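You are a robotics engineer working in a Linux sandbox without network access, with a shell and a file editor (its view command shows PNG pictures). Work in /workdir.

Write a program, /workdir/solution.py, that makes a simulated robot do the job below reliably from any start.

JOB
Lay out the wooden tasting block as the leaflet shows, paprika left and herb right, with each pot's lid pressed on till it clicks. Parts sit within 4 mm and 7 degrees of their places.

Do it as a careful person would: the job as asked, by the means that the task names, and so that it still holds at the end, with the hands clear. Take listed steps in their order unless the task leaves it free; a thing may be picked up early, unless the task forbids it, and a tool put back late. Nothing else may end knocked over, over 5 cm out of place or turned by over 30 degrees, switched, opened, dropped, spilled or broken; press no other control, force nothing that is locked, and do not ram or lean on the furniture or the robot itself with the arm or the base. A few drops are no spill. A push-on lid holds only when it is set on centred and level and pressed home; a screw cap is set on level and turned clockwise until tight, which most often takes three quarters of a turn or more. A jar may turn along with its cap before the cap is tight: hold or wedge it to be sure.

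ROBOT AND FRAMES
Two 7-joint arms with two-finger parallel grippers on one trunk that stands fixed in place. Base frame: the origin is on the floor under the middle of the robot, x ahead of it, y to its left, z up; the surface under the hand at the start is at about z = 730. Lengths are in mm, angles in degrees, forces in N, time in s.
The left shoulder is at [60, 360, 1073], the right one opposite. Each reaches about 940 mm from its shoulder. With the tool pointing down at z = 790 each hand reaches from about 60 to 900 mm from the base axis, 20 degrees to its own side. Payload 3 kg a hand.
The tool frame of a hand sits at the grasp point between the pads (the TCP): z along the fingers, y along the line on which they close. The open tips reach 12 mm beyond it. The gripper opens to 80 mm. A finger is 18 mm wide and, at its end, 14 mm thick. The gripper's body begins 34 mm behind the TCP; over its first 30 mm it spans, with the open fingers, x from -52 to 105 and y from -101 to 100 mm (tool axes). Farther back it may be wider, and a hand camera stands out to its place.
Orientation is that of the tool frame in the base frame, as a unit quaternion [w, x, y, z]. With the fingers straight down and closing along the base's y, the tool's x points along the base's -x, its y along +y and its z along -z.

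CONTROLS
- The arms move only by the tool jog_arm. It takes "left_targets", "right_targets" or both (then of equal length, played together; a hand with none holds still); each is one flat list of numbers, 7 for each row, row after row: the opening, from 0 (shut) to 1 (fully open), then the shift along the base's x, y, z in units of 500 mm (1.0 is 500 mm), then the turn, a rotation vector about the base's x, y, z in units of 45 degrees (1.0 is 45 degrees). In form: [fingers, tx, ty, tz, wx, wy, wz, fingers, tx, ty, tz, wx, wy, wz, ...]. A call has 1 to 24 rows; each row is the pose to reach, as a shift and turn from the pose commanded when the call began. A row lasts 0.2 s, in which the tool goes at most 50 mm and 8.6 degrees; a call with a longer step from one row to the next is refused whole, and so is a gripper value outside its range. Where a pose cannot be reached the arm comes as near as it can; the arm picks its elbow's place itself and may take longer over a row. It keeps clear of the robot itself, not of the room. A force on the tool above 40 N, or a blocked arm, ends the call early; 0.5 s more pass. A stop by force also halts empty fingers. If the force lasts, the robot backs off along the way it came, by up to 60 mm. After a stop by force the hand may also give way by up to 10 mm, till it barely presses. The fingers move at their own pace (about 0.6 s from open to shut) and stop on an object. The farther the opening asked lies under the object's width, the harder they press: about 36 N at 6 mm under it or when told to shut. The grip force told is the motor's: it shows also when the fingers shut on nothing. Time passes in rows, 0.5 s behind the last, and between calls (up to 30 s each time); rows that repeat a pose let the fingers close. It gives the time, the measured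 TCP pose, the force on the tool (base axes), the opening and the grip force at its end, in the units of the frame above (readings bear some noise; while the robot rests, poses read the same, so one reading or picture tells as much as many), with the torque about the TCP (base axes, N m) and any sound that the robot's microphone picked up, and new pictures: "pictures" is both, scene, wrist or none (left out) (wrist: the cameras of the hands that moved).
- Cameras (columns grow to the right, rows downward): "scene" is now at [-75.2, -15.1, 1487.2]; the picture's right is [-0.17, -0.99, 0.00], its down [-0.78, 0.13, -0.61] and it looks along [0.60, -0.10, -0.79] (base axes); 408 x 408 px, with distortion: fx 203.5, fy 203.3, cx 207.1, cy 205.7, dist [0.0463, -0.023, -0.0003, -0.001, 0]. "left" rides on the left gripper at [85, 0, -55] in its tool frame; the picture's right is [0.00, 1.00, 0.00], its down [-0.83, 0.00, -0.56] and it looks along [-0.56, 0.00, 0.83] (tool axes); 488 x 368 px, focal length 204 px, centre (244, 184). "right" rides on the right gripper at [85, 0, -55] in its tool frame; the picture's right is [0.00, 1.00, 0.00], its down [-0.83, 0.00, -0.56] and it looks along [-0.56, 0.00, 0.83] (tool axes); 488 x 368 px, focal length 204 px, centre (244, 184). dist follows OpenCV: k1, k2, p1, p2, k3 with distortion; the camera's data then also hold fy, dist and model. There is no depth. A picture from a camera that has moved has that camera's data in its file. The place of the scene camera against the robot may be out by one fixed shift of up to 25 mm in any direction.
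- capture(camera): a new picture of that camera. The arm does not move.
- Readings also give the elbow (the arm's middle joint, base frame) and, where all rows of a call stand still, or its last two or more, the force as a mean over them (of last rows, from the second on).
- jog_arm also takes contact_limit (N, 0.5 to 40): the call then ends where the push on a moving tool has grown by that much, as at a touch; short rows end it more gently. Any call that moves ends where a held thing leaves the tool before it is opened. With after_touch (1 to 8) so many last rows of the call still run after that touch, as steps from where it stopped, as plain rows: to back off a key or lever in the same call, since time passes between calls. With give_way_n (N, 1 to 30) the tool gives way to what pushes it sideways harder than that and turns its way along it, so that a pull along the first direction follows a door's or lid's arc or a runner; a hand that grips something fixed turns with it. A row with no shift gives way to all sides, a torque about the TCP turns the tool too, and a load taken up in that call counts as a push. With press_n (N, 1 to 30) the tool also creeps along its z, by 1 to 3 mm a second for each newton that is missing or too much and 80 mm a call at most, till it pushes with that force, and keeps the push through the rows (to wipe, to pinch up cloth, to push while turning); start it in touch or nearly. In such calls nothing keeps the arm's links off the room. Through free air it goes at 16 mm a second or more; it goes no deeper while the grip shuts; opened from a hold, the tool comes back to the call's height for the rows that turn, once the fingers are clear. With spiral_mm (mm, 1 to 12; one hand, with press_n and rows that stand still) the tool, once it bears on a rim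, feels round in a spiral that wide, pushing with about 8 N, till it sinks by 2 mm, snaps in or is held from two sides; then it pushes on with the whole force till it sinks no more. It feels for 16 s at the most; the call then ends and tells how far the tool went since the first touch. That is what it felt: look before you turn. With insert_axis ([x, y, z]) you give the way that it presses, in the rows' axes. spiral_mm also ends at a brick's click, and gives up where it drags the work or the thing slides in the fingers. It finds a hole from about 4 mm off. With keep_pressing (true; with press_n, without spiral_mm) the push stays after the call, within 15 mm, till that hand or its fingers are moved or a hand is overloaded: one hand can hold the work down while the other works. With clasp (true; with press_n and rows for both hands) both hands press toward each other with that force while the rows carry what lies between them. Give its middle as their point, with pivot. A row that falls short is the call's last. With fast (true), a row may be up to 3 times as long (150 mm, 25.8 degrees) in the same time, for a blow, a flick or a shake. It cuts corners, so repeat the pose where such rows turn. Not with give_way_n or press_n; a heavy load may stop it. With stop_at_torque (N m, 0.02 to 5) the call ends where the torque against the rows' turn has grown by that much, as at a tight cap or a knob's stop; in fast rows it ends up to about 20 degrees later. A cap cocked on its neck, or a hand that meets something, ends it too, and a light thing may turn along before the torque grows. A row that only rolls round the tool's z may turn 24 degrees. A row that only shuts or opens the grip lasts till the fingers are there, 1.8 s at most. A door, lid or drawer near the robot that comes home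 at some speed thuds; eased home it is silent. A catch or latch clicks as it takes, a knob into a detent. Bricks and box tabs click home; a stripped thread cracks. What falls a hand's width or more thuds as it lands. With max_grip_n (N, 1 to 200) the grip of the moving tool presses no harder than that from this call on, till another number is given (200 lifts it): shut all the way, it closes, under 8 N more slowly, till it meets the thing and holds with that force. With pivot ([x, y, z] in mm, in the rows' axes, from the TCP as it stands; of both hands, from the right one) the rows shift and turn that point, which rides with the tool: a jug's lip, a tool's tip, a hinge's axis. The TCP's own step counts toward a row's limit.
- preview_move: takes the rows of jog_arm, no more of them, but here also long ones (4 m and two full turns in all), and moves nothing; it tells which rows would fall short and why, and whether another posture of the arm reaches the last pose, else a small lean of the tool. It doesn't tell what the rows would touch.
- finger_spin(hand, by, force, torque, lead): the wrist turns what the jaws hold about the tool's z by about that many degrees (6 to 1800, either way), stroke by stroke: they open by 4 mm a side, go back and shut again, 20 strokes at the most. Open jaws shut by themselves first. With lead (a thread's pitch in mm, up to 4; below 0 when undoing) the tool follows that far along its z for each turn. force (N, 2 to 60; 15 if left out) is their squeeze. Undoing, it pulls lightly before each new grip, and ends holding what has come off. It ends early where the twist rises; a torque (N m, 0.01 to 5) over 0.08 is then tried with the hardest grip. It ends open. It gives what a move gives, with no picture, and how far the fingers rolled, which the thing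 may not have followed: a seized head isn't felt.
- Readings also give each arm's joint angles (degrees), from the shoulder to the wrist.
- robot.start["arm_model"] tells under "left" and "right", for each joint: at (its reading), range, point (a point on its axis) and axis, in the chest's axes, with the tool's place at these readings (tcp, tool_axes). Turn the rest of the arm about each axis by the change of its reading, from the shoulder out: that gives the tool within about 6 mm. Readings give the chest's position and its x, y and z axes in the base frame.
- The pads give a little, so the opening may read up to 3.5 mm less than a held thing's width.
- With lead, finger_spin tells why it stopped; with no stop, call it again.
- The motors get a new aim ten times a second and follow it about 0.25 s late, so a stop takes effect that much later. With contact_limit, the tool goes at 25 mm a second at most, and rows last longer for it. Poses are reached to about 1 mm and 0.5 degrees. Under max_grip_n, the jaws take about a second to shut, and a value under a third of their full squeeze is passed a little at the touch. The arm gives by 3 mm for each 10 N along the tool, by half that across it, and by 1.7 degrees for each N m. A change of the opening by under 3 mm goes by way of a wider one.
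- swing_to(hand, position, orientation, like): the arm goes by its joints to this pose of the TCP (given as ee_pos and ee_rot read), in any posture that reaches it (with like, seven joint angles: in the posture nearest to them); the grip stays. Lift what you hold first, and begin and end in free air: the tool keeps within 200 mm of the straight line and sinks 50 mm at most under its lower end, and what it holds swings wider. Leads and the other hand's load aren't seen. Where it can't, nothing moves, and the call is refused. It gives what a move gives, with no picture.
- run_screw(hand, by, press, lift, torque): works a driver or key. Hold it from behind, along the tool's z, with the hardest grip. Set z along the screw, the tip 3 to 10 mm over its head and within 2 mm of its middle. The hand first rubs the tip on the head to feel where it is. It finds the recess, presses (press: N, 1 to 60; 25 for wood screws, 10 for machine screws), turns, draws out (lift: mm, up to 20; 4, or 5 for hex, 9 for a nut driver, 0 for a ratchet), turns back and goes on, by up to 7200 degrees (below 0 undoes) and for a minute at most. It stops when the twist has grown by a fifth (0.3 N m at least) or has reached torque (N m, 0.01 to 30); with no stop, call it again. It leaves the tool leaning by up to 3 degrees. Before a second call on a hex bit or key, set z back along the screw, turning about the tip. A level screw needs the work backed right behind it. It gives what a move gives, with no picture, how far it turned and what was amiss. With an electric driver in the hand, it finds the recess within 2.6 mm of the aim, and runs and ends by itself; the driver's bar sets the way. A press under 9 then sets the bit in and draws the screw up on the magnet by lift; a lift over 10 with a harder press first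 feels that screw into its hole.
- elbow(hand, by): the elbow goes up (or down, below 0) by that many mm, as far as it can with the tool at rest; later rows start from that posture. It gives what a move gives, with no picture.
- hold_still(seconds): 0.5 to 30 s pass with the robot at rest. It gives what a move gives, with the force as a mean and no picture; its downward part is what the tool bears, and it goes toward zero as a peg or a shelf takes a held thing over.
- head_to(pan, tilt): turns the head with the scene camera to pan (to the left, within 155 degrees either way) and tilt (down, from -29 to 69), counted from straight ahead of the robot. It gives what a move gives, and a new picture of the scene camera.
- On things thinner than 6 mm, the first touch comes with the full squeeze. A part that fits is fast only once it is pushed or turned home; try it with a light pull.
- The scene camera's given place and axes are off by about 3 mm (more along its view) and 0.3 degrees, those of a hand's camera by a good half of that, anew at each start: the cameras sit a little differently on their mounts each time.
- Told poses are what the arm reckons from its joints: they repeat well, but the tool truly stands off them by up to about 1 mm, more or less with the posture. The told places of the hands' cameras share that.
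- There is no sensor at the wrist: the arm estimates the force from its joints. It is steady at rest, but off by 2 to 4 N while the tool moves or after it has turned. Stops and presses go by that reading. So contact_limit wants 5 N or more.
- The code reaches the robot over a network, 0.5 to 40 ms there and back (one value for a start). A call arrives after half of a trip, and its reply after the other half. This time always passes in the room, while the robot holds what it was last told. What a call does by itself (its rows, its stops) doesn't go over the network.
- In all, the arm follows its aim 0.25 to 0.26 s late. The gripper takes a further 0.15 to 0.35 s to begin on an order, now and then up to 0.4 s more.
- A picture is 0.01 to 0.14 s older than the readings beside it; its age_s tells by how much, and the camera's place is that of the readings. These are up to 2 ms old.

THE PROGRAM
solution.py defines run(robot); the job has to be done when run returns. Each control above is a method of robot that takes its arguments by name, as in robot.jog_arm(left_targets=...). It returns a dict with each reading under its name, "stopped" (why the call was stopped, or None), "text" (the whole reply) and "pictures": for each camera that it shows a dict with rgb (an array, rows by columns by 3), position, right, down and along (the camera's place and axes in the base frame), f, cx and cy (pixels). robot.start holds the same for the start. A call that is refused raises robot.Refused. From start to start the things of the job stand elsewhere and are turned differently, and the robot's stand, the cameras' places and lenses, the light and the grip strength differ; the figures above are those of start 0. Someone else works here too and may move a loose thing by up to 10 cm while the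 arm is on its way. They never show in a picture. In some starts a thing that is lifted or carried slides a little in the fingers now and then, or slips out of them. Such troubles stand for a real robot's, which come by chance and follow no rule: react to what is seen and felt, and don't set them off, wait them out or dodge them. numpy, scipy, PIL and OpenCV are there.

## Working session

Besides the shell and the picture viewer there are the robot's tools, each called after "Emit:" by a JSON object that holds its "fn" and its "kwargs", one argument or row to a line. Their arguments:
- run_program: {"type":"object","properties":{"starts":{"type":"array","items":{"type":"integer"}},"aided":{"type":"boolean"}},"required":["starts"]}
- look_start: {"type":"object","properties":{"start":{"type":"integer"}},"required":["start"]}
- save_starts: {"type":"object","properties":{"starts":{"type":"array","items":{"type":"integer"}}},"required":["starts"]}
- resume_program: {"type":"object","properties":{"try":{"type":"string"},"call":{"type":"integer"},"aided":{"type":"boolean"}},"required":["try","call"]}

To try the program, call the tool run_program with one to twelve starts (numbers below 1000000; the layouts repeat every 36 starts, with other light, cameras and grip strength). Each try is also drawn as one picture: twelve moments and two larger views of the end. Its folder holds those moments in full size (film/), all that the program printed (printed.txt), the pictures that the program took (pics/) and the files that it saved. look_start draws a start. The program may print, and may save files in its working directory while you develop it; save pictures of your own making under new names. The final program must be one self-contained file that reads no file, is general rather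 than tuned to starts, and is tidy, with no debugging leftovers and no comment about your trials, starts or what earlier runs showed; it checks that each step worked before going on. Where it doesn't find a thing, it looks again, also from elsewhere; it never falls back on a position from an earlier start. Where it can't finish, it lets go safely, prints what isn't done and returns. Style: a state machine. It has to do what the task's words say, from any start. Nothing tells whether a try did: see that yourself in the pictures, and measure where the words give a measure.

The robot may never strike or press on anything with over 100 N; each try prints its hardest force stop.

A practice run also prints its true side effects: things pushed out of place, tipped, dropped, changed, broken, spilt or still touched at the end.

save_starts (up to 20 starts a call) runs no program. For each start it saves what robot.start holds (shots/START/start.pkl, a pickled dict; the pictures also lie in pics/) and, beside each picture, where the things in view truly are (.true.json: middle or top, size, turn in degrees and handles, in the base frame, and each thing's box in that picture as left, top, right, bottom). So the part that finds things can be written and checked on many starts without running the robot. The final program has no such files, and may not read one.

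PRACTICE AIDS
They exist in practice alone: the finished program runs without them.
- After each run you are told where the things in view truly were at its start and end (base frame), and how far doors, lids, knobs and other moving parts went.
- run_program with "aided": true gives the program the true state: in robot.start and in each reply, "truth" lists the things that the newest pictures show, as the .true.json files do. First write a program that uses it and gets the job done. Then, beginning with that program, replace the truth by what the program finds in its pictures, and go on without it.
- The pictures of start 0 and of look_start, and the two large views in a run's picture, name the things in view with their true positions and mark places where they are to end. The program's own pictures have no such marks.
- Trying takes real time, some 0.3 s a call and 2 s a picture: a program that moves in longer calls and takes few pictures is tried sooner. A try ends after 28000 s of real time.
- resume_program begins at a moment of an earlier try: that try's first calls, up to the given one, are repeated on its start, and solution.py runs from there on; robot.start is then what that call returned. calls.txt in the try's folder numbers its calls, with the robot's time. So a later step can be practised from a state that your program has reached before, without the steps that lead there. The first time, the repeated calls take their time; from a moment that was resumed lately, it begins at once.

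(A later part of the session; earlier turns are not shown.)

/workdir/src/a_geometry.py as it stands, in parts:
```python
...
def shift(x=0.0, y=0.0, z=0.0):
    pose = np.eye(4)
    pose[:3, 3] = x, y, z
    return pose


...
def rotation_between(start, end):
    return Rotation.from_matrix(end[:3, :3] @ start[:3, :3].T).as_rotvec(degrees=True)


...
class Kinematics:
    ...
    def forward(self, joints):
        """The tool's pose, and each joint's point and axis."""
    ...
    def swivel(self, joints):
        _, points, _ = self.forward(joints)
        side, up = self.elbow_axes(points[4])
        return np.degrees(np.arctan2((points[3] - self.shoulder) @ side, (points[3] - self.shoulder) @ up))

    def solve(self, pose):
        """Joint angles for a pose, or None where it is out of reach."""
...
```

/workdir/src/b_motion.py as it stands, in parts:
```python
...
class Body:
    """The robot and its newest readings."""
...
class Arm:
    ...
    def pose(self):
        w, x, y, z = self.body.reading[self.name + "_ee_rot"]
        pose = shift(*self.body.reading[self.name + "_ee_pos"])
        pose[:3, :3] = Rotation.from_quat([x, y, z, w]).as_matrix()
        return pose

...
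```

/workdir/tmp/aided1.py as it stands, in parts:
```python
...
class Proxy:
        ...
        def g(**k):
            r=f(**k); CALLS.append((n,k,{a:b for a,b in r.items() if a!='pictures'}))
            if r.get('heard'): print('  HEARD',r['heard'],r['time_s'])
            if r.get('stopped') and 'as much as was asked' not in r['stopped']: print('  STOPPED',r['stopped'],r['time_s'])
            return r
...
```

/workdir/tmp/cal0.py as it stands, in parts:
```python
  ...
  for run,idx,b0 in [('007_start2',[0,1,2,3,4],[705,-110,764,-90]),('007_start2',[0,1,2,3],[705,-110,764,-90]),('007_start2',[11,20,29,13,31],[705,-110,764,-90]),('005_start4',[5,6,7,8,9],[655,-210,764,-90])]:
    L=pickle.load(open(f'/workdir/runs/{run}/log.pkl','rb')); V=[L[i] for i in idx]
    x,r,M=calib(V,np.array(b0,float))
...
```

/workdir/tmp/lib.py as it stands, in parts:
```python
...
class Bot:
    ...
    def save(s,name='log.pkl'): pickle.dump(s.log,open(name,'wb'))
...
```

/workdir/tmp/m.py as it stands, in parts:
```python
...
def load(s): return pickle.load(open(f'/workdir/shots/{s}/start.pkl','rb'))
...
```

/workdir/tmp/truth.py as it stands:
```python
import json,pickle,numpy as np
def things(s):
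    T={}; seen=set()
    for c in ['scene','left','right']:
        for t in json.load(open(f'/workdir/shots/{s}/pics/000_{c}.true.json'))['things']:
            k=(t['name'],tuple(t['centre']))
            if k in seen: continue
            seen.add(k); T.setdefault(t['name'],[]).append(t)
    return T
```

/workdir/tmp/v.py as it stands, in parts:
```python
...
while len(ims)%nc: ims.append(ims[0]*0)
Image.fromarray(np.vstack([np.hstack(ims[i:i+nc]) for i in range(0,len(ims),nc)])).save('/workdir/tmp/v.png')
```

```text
SPIRAL [-0.6 -0.8  0.1] 'stopped in row 2 (left hand): it sank and bears again, or is held from two sides; the commanded pose is now the measured one' ['the left tool went since the first touch: [-2.9, 1.6, -6.4]', 'heard: snap', 'stopped in row 2 (left hand): it sank and bears again, or is held from two sides; the commanded pose is now the measured one']; 
spo p r 0 t341; off 0.4 -2.3 left 8.3; 
spo h r 0 t370; off -0.4 0.8 left 0.2;

start 61: the program ran to its end; ended at 391 s after 284 calls; force stops 0; side effects: none; picture: runs/011_start61/film.png
truly, at the start (base frame, mm): tasting block middle [573.0, -72.0, 752.0], turned -3.0 degrees; paprika cracker middle [573.0, -309.0, 777.0], turned -89.0 degrees; paprika cracker middle [568.0, 163.0, 777.0], turned -89.0 degrees; paprika cracker middle [573.0, -365.0, 777.0], turned -89.0 degrees; paprika dip pot middle [760.0, 178.0, 759.0], turned -71.0 degrees; tasting spoon middle [551.0, 57.0, 785.0], turned -89.0 degrees; paprika sign middle [592.0, -409.0, 776.0], turned -89.0 degrees; herb cracker middle [568.0, 191.0, 777.0], turned -89.0 degrees; herb cracker middle [573.0, -337.0, 777.0], turned -89.0 degrees; herb cracker middle [569.0, 135.0, 777.0], turned -89.0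 degrees; herb dip pot middle [758.0, -292.0, 759.0], turned -16.0 degrees; tasting spoon middle [556.0, -443.0, 785.0], turned -89.0 degrees; herb sign middle [587.0, 91.0, 776.0], turned -89.0 degrees; orange pot lid middle [781.0, -412.0, 746.0], turned 142.0 degrees; green pot lid middle [669.0, 244.0, 744.0], turned 37.0 degrees; slotted holder middle [569.0, 124.0, 750.0], turned -89.0 degrees
truly, at the end (base frame, mm): tasting block middle [571.0, -71.0, 752.0], turned -3.0 degrees; paprika cracker middle [551.0, -34.0, 779.0], turned -3.0 degrees; paprika cracker middle [500.0, -34.0, 779.0], turned -3.0 degrees; paprika cracker middle [525.0, -35.0, 779.0], turned -3.0 degrees; paprika dip pot middle [525.0, -107.0, 765.0], turned -149.0 degrees; tasting spoon middle [464.0, -104.0, 787.0], turned -3.0 degrees; paprika sign middle [465.0, -31.0, 778.0], turned -3.0 degrees; herb cracker middle [595.0, -39.0, 779.0], turned -3.0 degrees; herb cracker middle [622.0, -40.0, 779.0], turned -3.0 degrees; herb cracker middle [646.0, -41.0, 779.0], turned -3.0 degrees; herb dip pot middle [613.0, -112.0, 765.0], turned -94.0 degrees; tasting spoon middle [673.0, -116.0, 787.0], turned -3.0 degrees; orange pot lid middle [525.0, -107.0, 783.0], turned -146.0 degrees; green pot lid middle [669.0, 244.0, 743.0], turned 37.0 degrees; slotted holder middle [574.0, -376.0, 750.0], turned -89.0 degrees; red cloth middle [640.0, -614.0, 735.0], its own corners [[775.0, -543.0, 731.0], [768.0, -689.0, 731.0], [517.0, -714.0, 731.0], [510.0, -578.0, 731.0]], 56% lying open
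ght hand): it sank and bears again, or is held from two sides; the commanded pose is now the measured one' ['the right tool went since the first touch: [-1.2, 1.3, -18.0]', 'stopped in row 2 (right hand): it sank and bears again, or is held from two sides; the commanded pose is now the measured one']; 
cra h r 0 t142;   held err [ 0.3 -1.5  0.9] yaw -0.1 tilt 0 op 2.3
off -1.9 0.9 left -0.5; 
sig p r 0 t166; off 0.4 0.3 left 0.0; 
sig h l 0 t189; off 0.4 -2.0 left 16.6; SPIRAL [-1.3  1.1 -0.8] None ['the left tool went since the first touch: [-1.4, 4.3, -0.3]'];   SETBACK the left hand fell short

pot p l 0 t236;   BLOCK MOVED {'name': 'tasting block', 'centre': [571.0, -71.0, 752.0], 'size': [260.0, 150.0, 24.0], 'yaw': -3.0, 'tilt': 0, 'foot_top_z': [740.0, 764.0]}
off -0.6 2.2 left 15.0;   STOPPED stopped in row 2 (left hand): it sank and bears again, or is held from two sides; the commanded pose is now the measured one 257.8
SPIRAL [-0.3 -0.1  0. ] 'stopped in row 2 (left hand): it sank and bears again, or is held from two sides; the commanded pose is now the measured one' ['the left tool went since the first touch: [-1.1, 0.8, -14.7]', 'stopped in row 2 (left hand): it sank and bears again, or is held from two sides; the commanded pose is now the measured one']; 
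pot h r 0 t262; off -0.3 -1.4 left -0.0; 
lid p r 0 t293; off -1.4 -1.4 left 4.7;   HEARD snap 317.7
  STOPPED stopped in row 2 (right hand): it sank and bears again, or is held from two sides; the commanded pose is now the measured one 317.7
SPIRAL [ 0.1 -0.3 -1.2] 'stopped in row 2 (right hand): it sank and bears again, or is held from two sides; the commanded pose is now the measured one' ['the right tool went since the first touch: [-0.5, 1.4, -5.5]', 'heard: snap', 'stopped in row 2 (right hand): it sank and bears again, or is held from two sides; the commanded pose is now the measured one']; 
lid h l 0 t322;   SETBACK tilted

spo p l 0 t334; off -1.7 -0.5 left -0.2; 
spo h r 0 t358; off 1.5 -2.3 left 15.8;   STOPPED stopped in row 2 (right hand): it sank and bears again, or is held from two sides; the commanded pose is now the measured one 382.6
SPIRAL [ 1.4 -0.5  0. ] 'stopped in row 2 (right hand): it sank and bears again, or is held from two sides; the commanded pose is now the measured one' ['the right tool went since the first touch: [0.0, 0.1, -15.2]', 'stopped in row 2 (right hand): it sank and bears again, or is held from two sides; the commanded pose is now the measured one'];

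start 65: the program crashed; ended at 13 s after 7 calls; force stops 0; side effects: none; picture: runs/011_start65/film.png
truly, at the start (base frame, mm): tasting block middle [728.0, -222.0, 752.0], turned -172.0 degrees; paprika cracker middle [675.0, -393.0, 777.0], turned -90.0 degrees; paprika cracker middle [675.0, 79.0, 777.0], turned -90.0 degrees; paprika cracker middle [675.0, -449.0, 777.0], turned -90.0 degrees; paprika dip pot middle [774.0, -12.0, 759.0], turned 104.0 degrees; tasting spoon middle [657.0, -27.0, 785.0], turned -90.0 degrees; paprika sign middle [693.0, -494.0, 776.0], turned -90.0 degrees; herb cracker middle [675.0, 107.0, 777.0], turned -90.0 degrees; herb cracker middle [675.0, -421.0, 777.0], turned -90.0 degrees; herb cracker middle [675.0, 51.0, 777.0], turned -90.0 degrees; herb dip pot middle [856.0, -387.0, 759.0], turned -159.0 degrees; tasting spoon middle [657.0, -527.0, 785.0], turned -90.0 degrees; herb sign middle [693.0, 6.0, 776.0], turned -90.0 degrees; orange pot lid middle [768.0, -522.0, 746.0], turned 13.0 degrees; green pot lid middle [758.0, 157.0, 744.0], turned 90.0 degrees; slotted holder middle [675.0, 40.0, 750.0], turned -90.0 degrees
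truly, at the end (base frame, mm): tasting block middle [728.0, -222.0, 752.0], turned -172.0 degrees; paprika cracker middle [675.0, -393.0, 777.0], turned -90.0 degrees; paprika cracker middle [675.0, 79.0, 777.0], turned -90.0 degrees; paprika cracker middle [675.0, -449.0, 777.0], turned -90.0 degrees; paprika dip pot middle [774.0, -12.0, 759.0], turned 104.0 degrees; tasting spoon middle [657.0, -27.0, 785.0], turned -90.0 degrees; paprika sign middle [693.0, -494.0, 776.0], turned -90.0 degrees; herb cracker middle [675.0, 107.0, 777.0], turned -90.0 degrees; herb cracker middle [675.0, -421.0, 777.0], turned -90.0 degrees; herb cracker middle [675.0, 51.0, 777.0], turned -90.0 degrees; herb dip pot middle [856.0, -387.0, 759.0], turned -159.0 degrees; tasting spoon middle [657.0, -527.0, 785.0], turned -90.0 degrees; herb sign middle [693.0, 6.0, 776.0], turned -90.0 degrees; orange pot lid middle [768.0, -522.0, 746.0], turned 13.0 degrees; green pot lid middle [758.0, 157.0, 744.0], turned 90.0 degrees; spice jar middle [420.0, -673.0, 1340.0], turned 168.0 degrees
  STOPPED stopped (right hand): the arm was blocked; the commanded pose is now the measured one 13.2
Traceback (most recent call last):
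  File "solution.py", line 531, in run
    try: job(Proxy(robot))
         ~~~^^^^^^^^^^^^^^
  File "solution.py", line 538, in job
    R.unfold()
    ~~~~~~~~^^
  File "solution.py", line 364, in unfold
    self.swing(np.array([15.0 if self.name == "right" else 0.0, 12, 0, 104, 0, 64, 15]))
    ~~~~~~~~~~^^^^^^^^^^^^^^^^^^^^^^^^^^^^^^^^^^^^^^^^^^^^^^^^^^^^^^^^^^^^^^^^^^^^^^^^^^
  File "solution.py", line 360, in swing
    raise Setback(f"the {self.name} arm was stopped: {reply['stopped']}")
<run_path>.Setback: the right arm was stopped: stopped (right hand): the arm was blocked; the commanded pose is now the measured one
```

```bash
cd /workdir; cat > tmp/ev.py <<'EOF'
import sys,pickle,numpy as np
np.set_printoptions(precision=0,suppress=True,linewidth=200)
run=sys.argv[1]; t0,t1=float(sys.argv[2]),float(sys.argv[3]); name=sys.argv[4] if len(sys.argv)>4 else None
C=pickle.load(open(run+'/calls.pkl','rb')); h='right'
for i,(n,k,rep) in enumerate(C):
    h=k.get('hand') or k.get('camera') or ('left' if 'left_targets' in k else 'right')
    if h=='scene': h='right'
    if t0<=rep['time_s']<=t1:
        c=[t for t in rep.get('truth',[]) if name and name in t['name']]
        c=sorted(c,key=lambda t:np.linalg.norm(np.array(t['centre'])-rep[h+'_ee_pos']))[:1]
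        print(i+1,rep['time_s'],n[:5],h[0],np.array(rep[h+'_ee_pos']),rep[h+'_opening'],rep[h+'_grip_force'],[(t['centre'],t['yaw'],t['tilt']) for t in c],rep.get('heard',''),(rep['stopped'] or '')[:60], np.array(rep[h+'_joint angles']) if not name else '')
EOF
python3 tmp/ev.py runs/011_start55 0 20; python3 tmp/ev.py runs/011_start65 6 20;  python3 tmp/ev.py runs/011_start59 42 50 "paprika cracker"; python3 tmp/ev.py runs/011_start59 248 256 "herb dip"; python3 tmp/ev.py runs/011_start50 266 276 "paprika dip"; python3 tmp/ev.py runs/011_start53 335 354;  python3 tmp/ev.py runs/011_start42 230 239 "herb sign"; python3 tmp/ev.py runs/011_start60 180 189 "paprika sign"; python3 tmp/ev.py runs/011_start38 306 319 "orange"
```

```text
1 1.8 swing l [ 676.  361. 1064.] 80.0 0.1 []   [  0.  12.  -0. 104.   0.  64.  15.]
2 4.1 swing l [ 675.  361. 1064.] 80.0 0.0 []   [ 53.  22. -60. 103.  20.  67.   2.]
3 6.0 swing l [ 620.  141. 1001.] 80.0 0.0 []   [ 59.  28. -46.  97.  24.  79.   5.]
3 7.5 swing l [ 620.  141. 1001.] 80.0 0.2 []   [ 59.  29. -47.  97.  24.  79.   5.]Traceback (most recent call last):
  File "/workdir/tmp/ev.py", line 8, in <module>
    if t0<=rep['time_s']<=t1:
           ~~~^^^^^^^^^^
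KeyError: 'time_s'
Traceback (most recent call last):
  File "/workdir/tmp/ev.py", line 8, in <module>
    if t0<=rep['time_s']<=t1:
           ~~~^^^^^^^^^^
KeyError: 'time_s'
Traceback (most recent call last):
  File "/workdir/tmp/ev.py", line 8, in <module>
    if t0<=rep['time_s']<=t1:
           ~~~^^^^^^^^^^
KeyError: 'time_s'
Traceback (most recent call last):
  File "/workdir/tmp/ev.py", line 8, in <module>
    if t0<=rep['time_s']<=t1:
           ~~~^^^^^^^^^^
KeyError: 'time_s'
Traceback (most recent call last):
  File "/workdir/tmp/ev.py", line 8, in <module>
    if t0<=rep['time_s']<=t1:
           ~~~^^^^^^^^^^
KeyError: 'time_s'
Traceback (most recent call last):
  File "/workdir/tmp/ev.py", line 8, in <module>
    if t0<=rep['time_s']<=t1:
           ~~~^^^^^^^^^^
KeyError: 'time_s'
Traceback (most recent call last):
  File "/workdir/tmp/ev.py", line 8, in <module>
    if t0<=rep['time_s']<=t1:
           ~~~^^^^^^^^^^
KeyError: 'time_s'
Traceback (most recent call last):
  File "/workdir/tmp/ev.py", line 8, in <module>
    if t0<=rep['time_s']<=t1:
           ~~~^^^^^^^^^^
KeyError: 'time_s'
Traceback (most recent call last):
  File "/workdir/tmp/ev.py", line 8, in <module>
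    if t0<=rep['time_s']<=t1:
           ~~~^^^^^^^^^^
KeyError: 'time_s'
```

View /workdir/runs/011_start55/film.png

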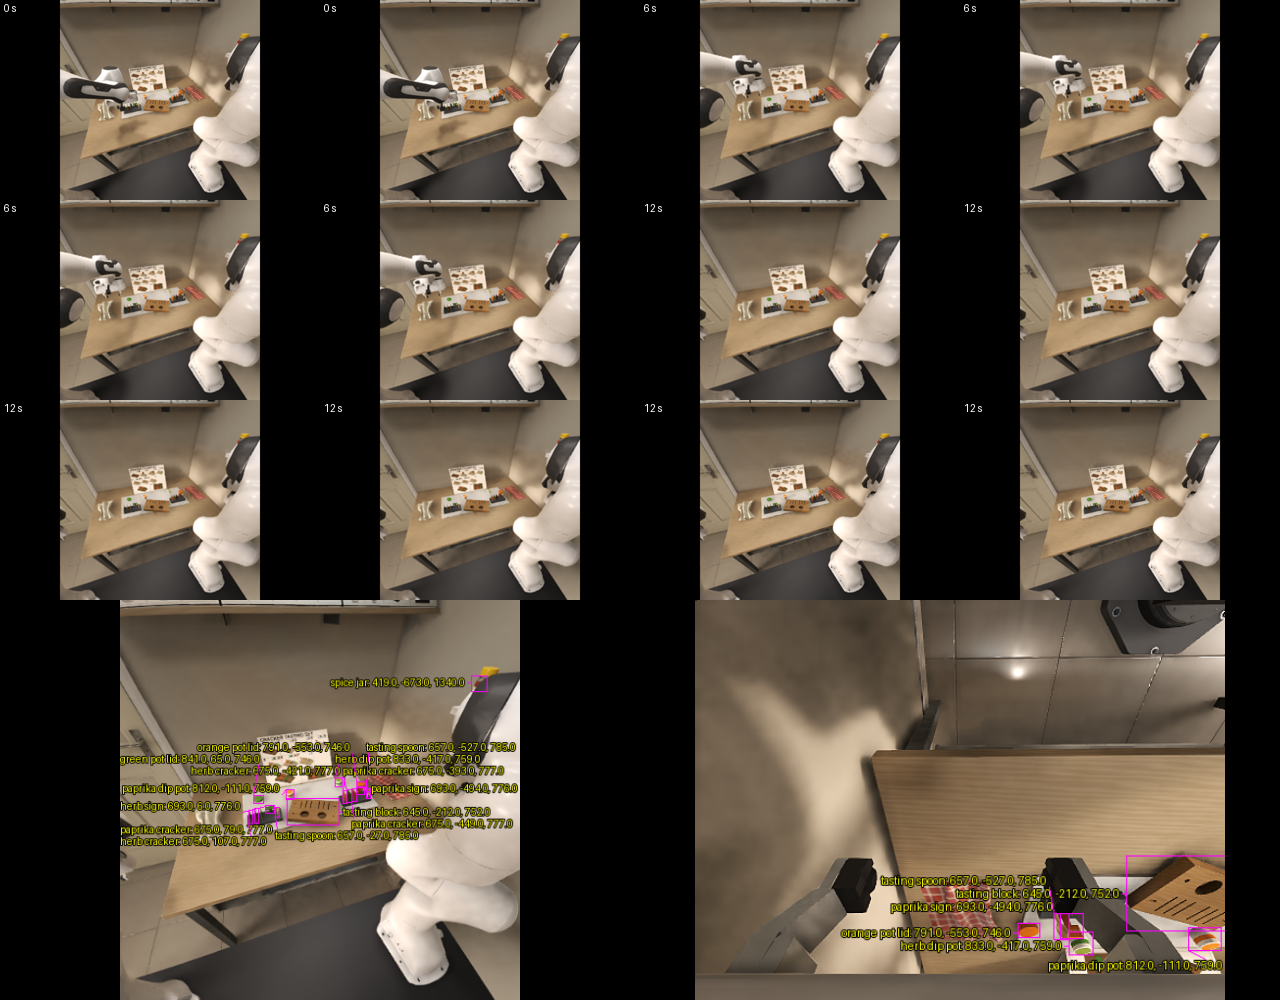

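```bash
cd /workdir; sed -i "s/    if t0<=rep\['time_s'\]<=t1:/    if n!='capture' and t0<=rep['time_s']<=t1:/" tmp/ev.py; python3 tmp/ev.py runs/011_start55 9 20; python3 tmp/ev.py runs/011_start65 9 20;  python3 tmp/ev.py runs/011_start59 42 50 "paprika cracker"; python3 tmp/ev.py runs/011_start59 248 256 "herb dip"; python3 tmp/ev.py runs/011_start50 268 276 "paprika dip"; python3 tmp/ev.py runs/011_start53 340 354;  python3 tmp/ev.py runs/011_start42 232 239 "herb sign"; python3 tmp/ev.py runs/011_start60 182 189 "paprika sign"; python3 tmp/ev.py runs/011_start38 309 319 "orange"; python3 - <<'EOF'
import pickle,numpy as np
np.set_printoptions(precision=0,suppress=True,linewidth=200)
for r in (55,65):
    rep=pickle.load(open(f'/workdir/runs/011_start{r}/calls.pkl','rb'))[0][2]; print(rep['right_ee_pos'],rep['right_ee_rot'],rep['right_joint angles'],rep['right_elbow'])
for s in (1,15,26,27):
    rep=pickle.load(open(f'/workdir/shots/{s}/start.pkl','rb'))
    for h in ('right','left'): print(s,rep[h+'_ee_pos'],rep[h+'_joint angles'],rep[h+'_elbow'])
EOF
```

```text
5 9.3 swing l [455. 411. 933.] 80.0 0.1 []   [ 107.   25. -112.  151.   32.   48.  -31.]
6 10.4 swing l [400. 500. 910.] 80.0 0.0 []   [ 104.   24. -120.  160.   35.   38.  -47.]
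7 11.5 swing r [ 289. -722.  967.] 80.0 0.2 []  stopped (right hand): the force on the tool passed its limit [-59. -11.   2. 148.   1.  43. -58.]
5 10.8 swing l [455. 410. 933.] 80.0 0.0 []   [ 107.   25. -112.  151.   32.   48.  -31.]
6 12.1 swing l [400. 500. 910.] 80.0 0.1 []   [ 104.   23. -120.  160.   34.   38.  -47.]
7 13.2 swing r [ 290. -721.  967.] 80.0 0.1 []  stopped (right hand): the arm was blocked; the commanded pos [-59. -11.   2. 148.   0.  43. -57.]
35 43.0 jog_a r [ 574. -384.  806.] 12.9 0.1 [([574.0, -384.0, 777.0], -89.0, 0)]   
36 44.2 jog_a r [ 574. -384.  806.] 2.3 35.4 [([574.0, -384.0, 777.0], -89.0, 0)]   
38 45.7 jog_a r [ 574. -384.  831.] 2.3 35.1 [([574.0, -384.0, 803.0], -89.0, 0)]   
39 47.2 jog_a r [ 574. -384.  899.] 0.0 27.1 [([575.0, -381.0, 777.0], -89.0, 8)]   
40 48.0 swing r [ 574. -378.  900.] 0.0 26.9 [([575.0, -381.0, 777.0], -89.0, 8)]  stopped (right hand): the held thing left the tool; the comm 
43 49.1 jog_a r [ 574. -380.  900.] 10.1 0.1 [([575.0, -381.0, 777.0], -89.0, 8)]   
185 248.7 jog_a r [ 755. -355.  773.] 57.8 0.1 [([755.0, -355.0, 759.0], -15.0, 0)]   
186 250.2 jog_a r [ 755. -355.  773.] 43.1 35.5 [([755.0, -355.0, 759.0], -15.0, 0)]   
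188 251.8 jog_a r [ 755. -355.  798.] 43.1 35.2 [([755.0, -355.0, 784.0], -15.0, 0)]   
189 254.3 jog_a r [ 755. -355.  900.] 0.0 25.8 [([754.0, -353.0, 759.0], -10.0, 0)] thud stopped in row 7 (right hand): the held thing left the tool; 
192 255.6 jog_a r [ 755. -355.  900.] 51.9 0.0 [([754.0, -353.0, 759.0], -10.0, 0)]   
180 268.5 jog_a l [884.  48. 773.] 57.6 0.2 [([883.0, 48.0, 759.0], -62.0, 0)]   
181 270.1 jog_a l [883.  47. 773.] 43.2 22.7 [([883.0, 48.0, 759.0], -62.0, 0)]   
183 271.7 jog_a l [883.  47. 798.] 43.2 22.7 [([883.0, 47.0, 784.0], -62.0, 0)]   
184 274.1 jog_a l [883.  48. 900.] 0.0 18.1 [([889.0, 58.0, 759.0], -63.0, 0)]  stopped in row 7 (left hand): the held thing left the tool;  
187 275.5 jog_a l [883.  48. 900.] 52.4 0.0 [([889.0, 58.0, 759.0], -63.0, 0)]   
240 340.4 swing l [798. 160. 900.] 12.4 0.0 []   [ 26.  55. -25.  63.  39.  71.  71.]
241 341.9 jog_a l [798. 160. 800.] 63.6 0.0 []   [ 25.  64. -22.  62.  40.  63.  69.]
243 343.2 jog_a l [798. 160. 773.] 63.6 0.1 []   [ 24.  67. -21.  60.  41.  62.  68.]
244 344.8 jog_a l [798. 160. 756.] 63.6 0.2 []   [ 24.  69. -20.  59.  41.  61.  68.]
245 346.4 jog_a l [798. 160. 756.] 49.8 43.7 []   [ 24.  69. -20.  59.  41.  61.  68.]
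247 347.9 jog_a l [798. 160. 781.] 49.8 43.8 []   [ 24.  66. -20.  61.  40.  62.  69.]
248 349.8 jog_a l [798. 160. 900.] 49.8 44.5 []   [ 26.  55. -25.  64.  38.  70.  71.]
249 351.3 swing l [794. 128. 900.] 49.8 43.9 []   [ 21.  68. -19.  36.  30.  88.  48.]
252 352.8 jog_a l [794. 128. 900.] 58.0 0.1 [] thud  [ 21.  68. -19.  36.  30.  88.  48.]
164 232.3 jog_a r [ 459. -132.  829.] 3.5 39.9 [([458.0, -133.0, 804.0], 170.0, 0)]   
166 234.8 jog_a r [ 459. -132.  814.] 3.5 40.7 [([458.0, -133.0, 790.0], 170.0, 1)]  stopped in row 9 (right hand): the force on the tool changed 
167 235.9 jog_a r [ 460. -132.  813.] 12.5 0.1 [([319.0, -53.0, 732.0], 95.0, 90)]   
168 237.6 jog_a r [ 459. -133.  853.] 12.5 0.0 [([319.0, -53.0, 732.0], 95.0, 90)]   
170 239.0 jog_a r [ 460. -132.  899.] 12.5 0.1 [([319.0, -53.0, 732.0], 95.0, 90)]   
137 184.8 jog_a r [ 444. -130.  800.] 3.4 43.2 [([444.0, -130.0, 775.0], 5.0, 0)]   
138 185.9 jog_a r [ 444. -130.  800.] 12.4 0.0 [([444.0, -129.0, 778.0], 5.0, 1)]   
139 187.6 jog_a r [ 444. -130.  839.] 12.4 0.1 [([444.0, -130.0, 778.0], 5.0, 0)]   
228 311.0 jog_a r [668. -65. 794.] 49.8 34.4 [([669.0, -64.0, 784.0], 119.0, 0)]  stopped in row 9 (right hand): the force on the tool changed 
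229 313.1 jog_a r [669. -64. 792.] 49.8 34.2 [([669.0, -64.0, 783.0], 118.0, 1)] snap  
230 315.4 jog_a r [668. -65. 792.] 58.0 0.2 [([669.0, -64.0, 783.0], 118.0, 0)]   
231 317.1 jog_a r [669. -66. 822.] 58.0 0.1 [([669.0, -64.0, 783.0], 118.0, 0)]   
234 317.9 jog_a r [669. -66. 822.] 58.0 0.1 [([669.0, -64.0, 783.0], 118.0, 0)]   
[263.7, -726.9, 963.8] [0.0, 0.001, 1.0, 0.0] [-61.0, -12.5, 0.0, 150.2, 0.0, 42.3, -60.9] [65.9, -371.1, 1399.0]
[265.8, -725.6, 962.9] [0.0, 0.0, 1.0, 0.0] [-60.7, -12.4, 0.0, 150.2, 0.0, 42.2, -60.7] [66.0, -371.1, 1399.0]
1 [244.7, -606.1, 963.3] [-21.9, -40.8, -36.4, 167.7, -29.9, 51.2, -31.3] [-103.0, -346.9, 1355.0]
1 [412.5, 587.8, 1071.2] [-32.8, -22.1, 0.0, 141.8, 0.0, 60.3, -32.7] [24.1, 337.0, 1397.1]
15 [249.7, -603.6, 963.1] [-23.2, -39.5, -33.8, 167.8, -27.5, 50.1, -31.9] [-94.0, -343.9, 1360.0]
15 [581.5, 110.5, 1093.0] [20.8, 4.4, 5.0, 109.8, -0.6, 65.8, 25.9] [157.0, 316.0, 1382.0]
26 [446.7, -350.1, 1037.7] [-0.5, -26.1, 1.8, 150.4, 1.0, 55.8, 0.6] [-5.1, -357.1, 1392.9]
26 [429.2, 559.3, 1077.8] [-28.4, -22.5, 0.0, 141.1, 0.0, 61.4, -28.3] [21.0, 338.9, 1397.1]
27 [443.3, -452.2, 1085.6] [-13.4, -27.7, -0.2, 144.4, -0.1, 63.4, -13.5] [-12.1, -342.9, 1390.8]
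27 [446.9, 522.2, 1048.9] [-20.4, -20.7, -2.2, 144.0, -0.9, 56.8, -22.0] [27.0, 351.1, 1398.0]
```

Emit:
{"fn": "save_starts", "kwargs": {
  "starts": [55,65,100,101,102,103,104,105,106,107,108,109,110,111,112,113,114,115,116,117]
}}

```text
shots/55: start.pkl, pics/000_scene.true.json, pics/000_right.true.json, pics/000_left.true.json
shots/65: start.pkl, pics/000_scene.true.json, pics/000_right.true.json, pics/000_left.true.json
shots/100: start.pkl, pics/000_scene.true.json, pics/000_right.true.json, pics/000_left.true.json
shots/101: start.pkl, pics/000_scene.true.json, pics/000_right.true.json, pics/000_left.true.json
shots/102: start.pkl, pics/000_scene.true.json, pics/000_right.true.json, pics/000_left.true.json
shots/103: start.pkl, pics/000_scene.true.json, pics/000_right.true.json, pics/000_left.true.json
shots/104: start.pkl, pics/000_scene.true.json, pics/000_right.true.json, pics/000_left.true.json
shots/105: start.pkl, pics/000_scene.true.json, pics/000_right.true.json, pics/000_left.true.json
shots/106: start.pkl, pics/000_scene.true.json, pics/000_right.true.json, pics/000_left.true.json
shots/107: start.pkl, pics/000_scene.true.json, pics/000_right.true.json, pics/000_left.true.json
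shots/108: start.pkl, pics/000_scene.true.json, pics/000_right.true.json, pics/000_left.true.json
shots/109: start.pkl, pics/000_scene.true.json, pics/000_right.true.json, pics/000_left.true.json
shots/110: start.pkl, pics/000_scene.true.json, pics/000_right.true.json, pics/000_left.true.json
shots/111: start.pkl, pics/000_scene.true.json, pics/000_right.true.json, pics/000_left.true.json
shots/112: start.pkl, pics/000_scene.true.json, pics/000_right.true.json, pics/000_left.true.json
shots/113: start.pkl, pics/000_scene.true.json, pics/000_right.true.json, pics/000_left.true.json
shots/114: start.pkl, pics/000_scene.true.json, pics/000_right.true.json, pics/000_left.true.json
shots/115: start.pkl, pics/000_scene.true.json, pics/000_right.true.json, pics/000_left.true.json
shots/116: start.pkl, pics/000_scene.true.json, pics/000_right.true.json, pics/000_left.true.json
shots/117: start.pkl, pics/000_scene.true.json, pics/000_right.true.json, pics/000_left.true.json
```

Emit:
{"fn": "save_starts", "kwargs": {
  "starts": [118,119,120,121,122,123,124,125,126,127,128,129,130,131,132,133,134,135,136,137]
}}

```text
shots/118: start.pkl, pics/000_scene.true.json, pics/000_right.true.json, pics/000_left.true.json
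shots/119: start.pkl, pics/000_scene.true.json, pics/000_right.true.json, pics/000_left.true.json
shots/120: start.pkl, pics/000_scene.true.json, pics/000_right.true.json, pics/000_left.true.json
shots/121: start.pkl, pics/000_scene.true.json, pics/000_right.true.json, pics/000_left.true.json
shots/122: start.pkl, pics/000_scene.true.json, pics/000_right.true.json, pics/000_left.true.json
shots/123: start.pkl, pics/000_scene.true.json, pics/000_right.true.json, pics/000_left.true.json
shots/124: start.pkl, pics/000_scene.true.json, pics/000_right.true.json, pics/000_left.true.json
shots/125: start.pkl, pics/000_scene.true.json, pics/000_right.true.json, pics/000_left.true.json
shots/126: start.pkl, pics/000_scene.true.json, pics/000_right.true.json, pics/000_left.true.json
shots/127: start.pkl, pics/000_scene.true.json, pics/000_right.true.json, pics/000_left.true.json
shots/128: start.pkl, pics/000_scene.true.json, pics/000_right.true.json, pics/000_left.true.json
shots/129: start.pkl, pics/000_scene.true.json, pics/000_right.true.json, pics/000_left.true.json
shots/130: start.pkl, pics/000_scene.true.json, pics/000_right.true.json, pics/000_left.true.json
shots/131: start.pkl, pics/000_scene.true.json, pics/000_right.true.json, pics/000_left.true.json
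shots/132: start.pkl, pics/000_scene.true.json, pics/000_right.true.json, pics/000_left.true.json
shots/133: start.pkl, pics/000_scene.true.json, pics/000_right.true.json, pics/000_left.true.json
shots/134: start.pkl, pics/000_scene.true.json, pics/000_right.true.json, pics/000_left.true.json
shots/135: start.pkl, pics/000_scene.true.json, pics/000_right.true.json, pics/000_left.true.json
shots/136: start.pkl, pics/000_scene.true.json, pics/000_right.true.json, pics/000_left.true.json
shots/137: start.pkl, pics/000_scene.true.json, pics/000_right.true.json, pics/000_left.true.json
```

```bash
cd /workdir; cat > tmp/st2.py <<'EOF'
import sys,pickle,os; sys.path[:0]=['/workdir/src','/workdir/tmp']
from b_motion import *
from truth import *
np.set_printoptions(precision=0,suppress=True,linewidth=200)
class R: pass
def follow(K,q,g):
    q=q.copy()
    for s in (0.5,1,1):
        p,P,A=K.forward(q); J=np.c_[np.cross(A,p[:3,3]-P)/300,A].T
        e=np.r_[(g[:3,3]-p[:3,3])/300,np.radians(rotation_between(p,g))]*s
        q+=np.degrees(J.T@np.linalg.solve(J@J.T+1e-4*np.eye(6),e))
    return q
ext=[]
for s in sorted(map(int,os.listdir('shots'))):
    r=R(); r.start=pickle.load(open(f'/workdir/shots/{s}/start.pkl','rb')); body=Body(r)
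    T=things(s)
    try: by=(T['herb sign'][0]['centre'][1]+T['paprika sign'][0]['centre'][1])/2+34
    except KeyError: by=np.nan
    a=body.arms['right']; l=body.arms['left']
    if abs(a.pose[1,3]+360)>150 or a.pose[0,3]<380:
        K=a.kinematics; q=a.joints; E=[]
        for t in np.linspace(0,1,13)[1:]:
            q=follow(K,q,shift(*(np.array([450,-380,a.pose[2,3]])-a.pose[:3,3])*t)@a.pose); E.append(K.forward(q)[1][3,1])
        print(s,s%36,'by',by,a.pose[:3,3],a.joints,K.forward(a.joints)[1][3],'->',q,K.forward(q)[1][3],min(E).round())
    elif abs(a.kinematics.swivel(a.joints))>6: print(s,'swivel',a.joints)
    if l.pose[1,3]>300: print('   L',s,by,l.pose[:3,3],l.joints)
    for n in T:
        for t in T[n]:
            if ('lid' in n or 'pot' in n or 'block' in n) and (t.get('tilt',0)>0 or t['foot_top_z'][0]<739) and s>35: print('      ',s,s%36,t['name'],t['centre'],t['tilt'])
    if s>35:
        T0=things(s%36)
        for n in T:
            if n in T0 and len(T[n])==1==len(T0[n]) and np.linalg.norm(np.array(T[n][0]['centre'])-T0[n][0]['centre'])>2 and 'holder' not in n: print('  differs',s,n,T[n][0]['centre'],T0[n][0]['centre'])
EOF
python3 tmp/st2.py
```

```text
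1 1 by -110.0 [ 245. -606.  963.] [-22. -41. -36. 168. -30.  51. -31.] [-103. -347. 1356.] -> [  9. -18. -13. 155.  -6.  42.   1.] [  42. -382. 1399.] -389.0
   L 1 -110.0 [ 412.  588. 1071.] [-33. -22.   0. 142.   0.  60. -33.]
15 15 by -105.0 [ 250. -604.  963.] [-23. -40. -34. 168. -28.  50. -32.] [ -94. -344. 1360.] -> [  7. -18. -10. 155.  -5.  42.   1.] [  42. -377. 1398.] -382.0
   L 26 -183.0 [ 429.  559. 1078.] [-28. -22.   0. 141.   0.  61. -28.]
   L 27 -210.0 [ 447.  522. 1049.] [-20. -21.  -2. 144.  -1.  57. -22.]
55 19 by -210.0 [ 263. -727.  964.] [-61. -12.   0. 150.   0.  42. -61.] [  66. -371. 1399.] -> [-35. -21.  34. 155.  17.  44. -15.] [  47. -294. 1393.] -354.0
65 29 by -210.0 [ 266. -726.  963.] [-61. -12.   0. 150.   0.  42. -61.] [  66. -371. 1399.] -> [-35. -21.  34. 155.  17.  44. -15.] [  48. -295. 1393.] -355.0
       65 29 green pot lid [758.0, 157.0, 744.0] 19
       101 29 green pot lid [758.0, 157.0, 744.0] 19
102 30 by -110.0 [ 249. -603.  964.] [-23. -40. -34. 168. -28.  50. -32.] [ -97. -344. 1359.] -> [  7. -18. -11. 155.  -5.  42.   1.] [  42. -378. 1398.] -383.0
104 32 by -170.0 [ 372. -361. 1047.] [ -0. -43.   0. 161.   0.  62.  -0.] [ -95. -359. 1361.] -> [ -1. -26.  -2. 149.  -1.  57.  -2.] [  -5. -361. 1393.] -361.0
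105 33 by -210.0 [ 375. -371. 1069.] [  0. -43.  -2. 158.  -2.  66.  -1.] [ -96. -363. 1360.] -> [ -0. -27.  -3. 147.  -2.  61.  -2.] [ -12. -364. 1391.] -364.0
116 8 by -160.0 [ 223. -622.  963.] [-16. -48. -49. 166. -41.  57. -28.] [-145. -367. 1327.] -> [ 23. -20. -27. 155. -13.  43.   7.] [  41. -409. 1395.] -424.0
       117 9 orange pot lid [781.0, -474.0, 745.0] 24
118 10 by -110.0 [ 252. -601.  963.] [-19. -41. -38. 168. -31.  52. -29.] [-107. -355. 1354.] -> [ 12. -18. -15. 155.  -7.  43.   2.] [  42. -386. 1398.] -394.0
   L 124 -214.0 [ 442.  534. 1050.] [-22. -21.  -2. 144.  -1.  57. -24.]
129 21 by -210.0 [ 207. -631.  963.] [-13. -53. -55. 166. -48.  62. -26.] [-174. -377. 1300.] -> [ 32. -21. -37. 155. -18.  44.  11.] [  41. -430. 1391.] -451.0
       133 25 green pot lid [669.0, 244.0, 744.0] 18
   L 134 -183.5 [ 430.  559. 1013.] [-25. -18.  -3. 147.  -1.  51. -27.]
       134 26 green pot lid [832.0, 176.0, 746.0] 24
       137 29 green pot lid [758.0, 157.0, 744.0] 19
```

```bash
cd /workdir; python3 - <<'EOF'
import re,glob,numpy as np,cv2
D={}
for f in glob.glob('runs/011_start*/printed.txt'):
    s=open(f).read()
    for blk in re.split(r'\n(?=(?:cra|sig|pot|lid|spo) [ph] [lr] )',s):
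        m=re.search(r'off (\S+) (\S+) left (\S+);',blk)
        if m and blk[:3] in('cra','sig','pot','lid','spo'):
            sl=re.search(r'held err \[\s*\S+\s+\S+\s+(\S+?)\s*\]',blk); sl=float(sl.group(1)) if sl else 0
            D.setdefault(blk[:3],[]).append((float(m.group(1)),float(m.group(2)),float(m.group(3))+min(0,sl)*(sl<-2)))
im=np.full((300,1500,3),255,np.uint8)
for i,k in enumerate(['cra','sig','spo','pot','lid']):
    c=(150+300*i,150)
    for r in (1,2): cv2.rectangle(im,(c[0]-50*r,c[1]-50*r),(c[0]+50*r,c[1]+50*r),(200,200,200))
    cv2.putText(im,k,(c[0]-140,15),0,0.5,(0,0,0))
    for x,y,l in D[k]:
        p=(int(c[0]+50*x),int(c[1]-50*y)); ok=l<2.5
        cv2.circle(im,p,4,(0,160,0) if ok else (0,0,255),-1)
        if not ok: cv2.putText(im,'%.0f'%l,(p[0]+4,p[1]),0,0.35,(0,0,0))
cv2.imwrite('tmp/w.png',im)
EOF
```

```text
(no output)
```

View /workdir/tmp/w.png

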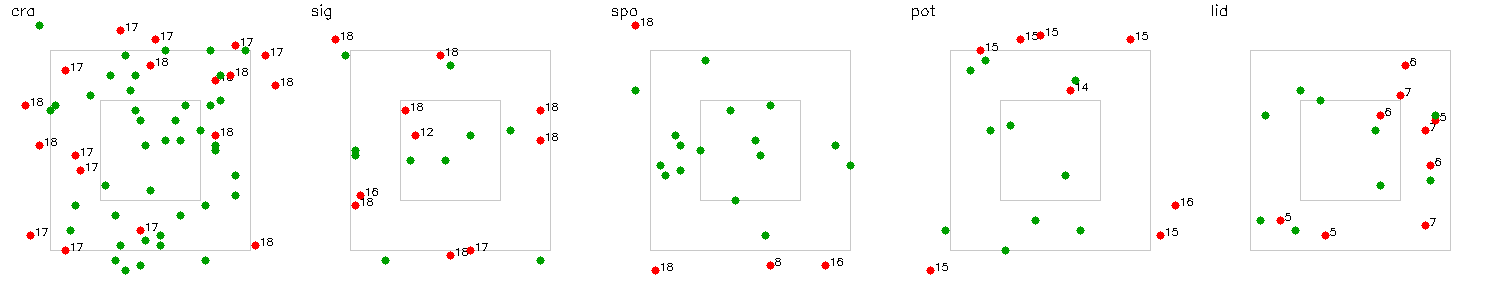

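```bash
cd /workdir; cat > tmp/mv.py <<'EOF'
import pickle,sys,glob,numpy as np,cv2
from PIL import Image
# usage: mv.py scale ncols run:tagsubstr[:n] ...
sc=float(sys.argv[1]); nc=int(sys.argv[2]); ims=[]
for a in sys.argv[3:]:
    p=a.split(':'); run=sorted(glob.glob(f'/workdir/runs/*_start{p[0]}' if '_' not in p[0] else f'/workdir/runs/{p[0]}'))[-1]
    L=pickle.load(open(run+'/log.pkl','rb'))
    i=int(p[1]) if p[1].isdigit() else [i for i,P in enumerate(L) if p[1] in P['tag']][int(p[2]) if len(p)>2 else 0]
    im=L[i]['rgb']
    if im.shape[1]==488: im=im[::-1,::-1]
    im=cv2.resize(im,(int(488*sc),int(368*sc)),interpolation=cv2.INTER_CUBIC)
    cv2.putText(im,f"{p[0]} {i} {L[i]['tag']}",(5,15),0,0.5,(255,255,0),1); ims.append(im)
while len(ims)%nc: ims.append(ims[0]*0)
Image.fromarray(np.vstack([np.hstack(ims[i:i+nc]) for i in range(0,len(ims),nc)])).save('/workdir/tmp/v.png')
EOF
python3 tmp/mv.py 1 3 38:"survey M" 39:"survey R" 42:"survey L" 49:"survey M" 50:"survey R" 53:"survey L" 54:"survey M" 45:"survey R" 61:"survey L" 71:"survey M" 60:"survey R" 41:"survey L"
```

```text
(no output)
```

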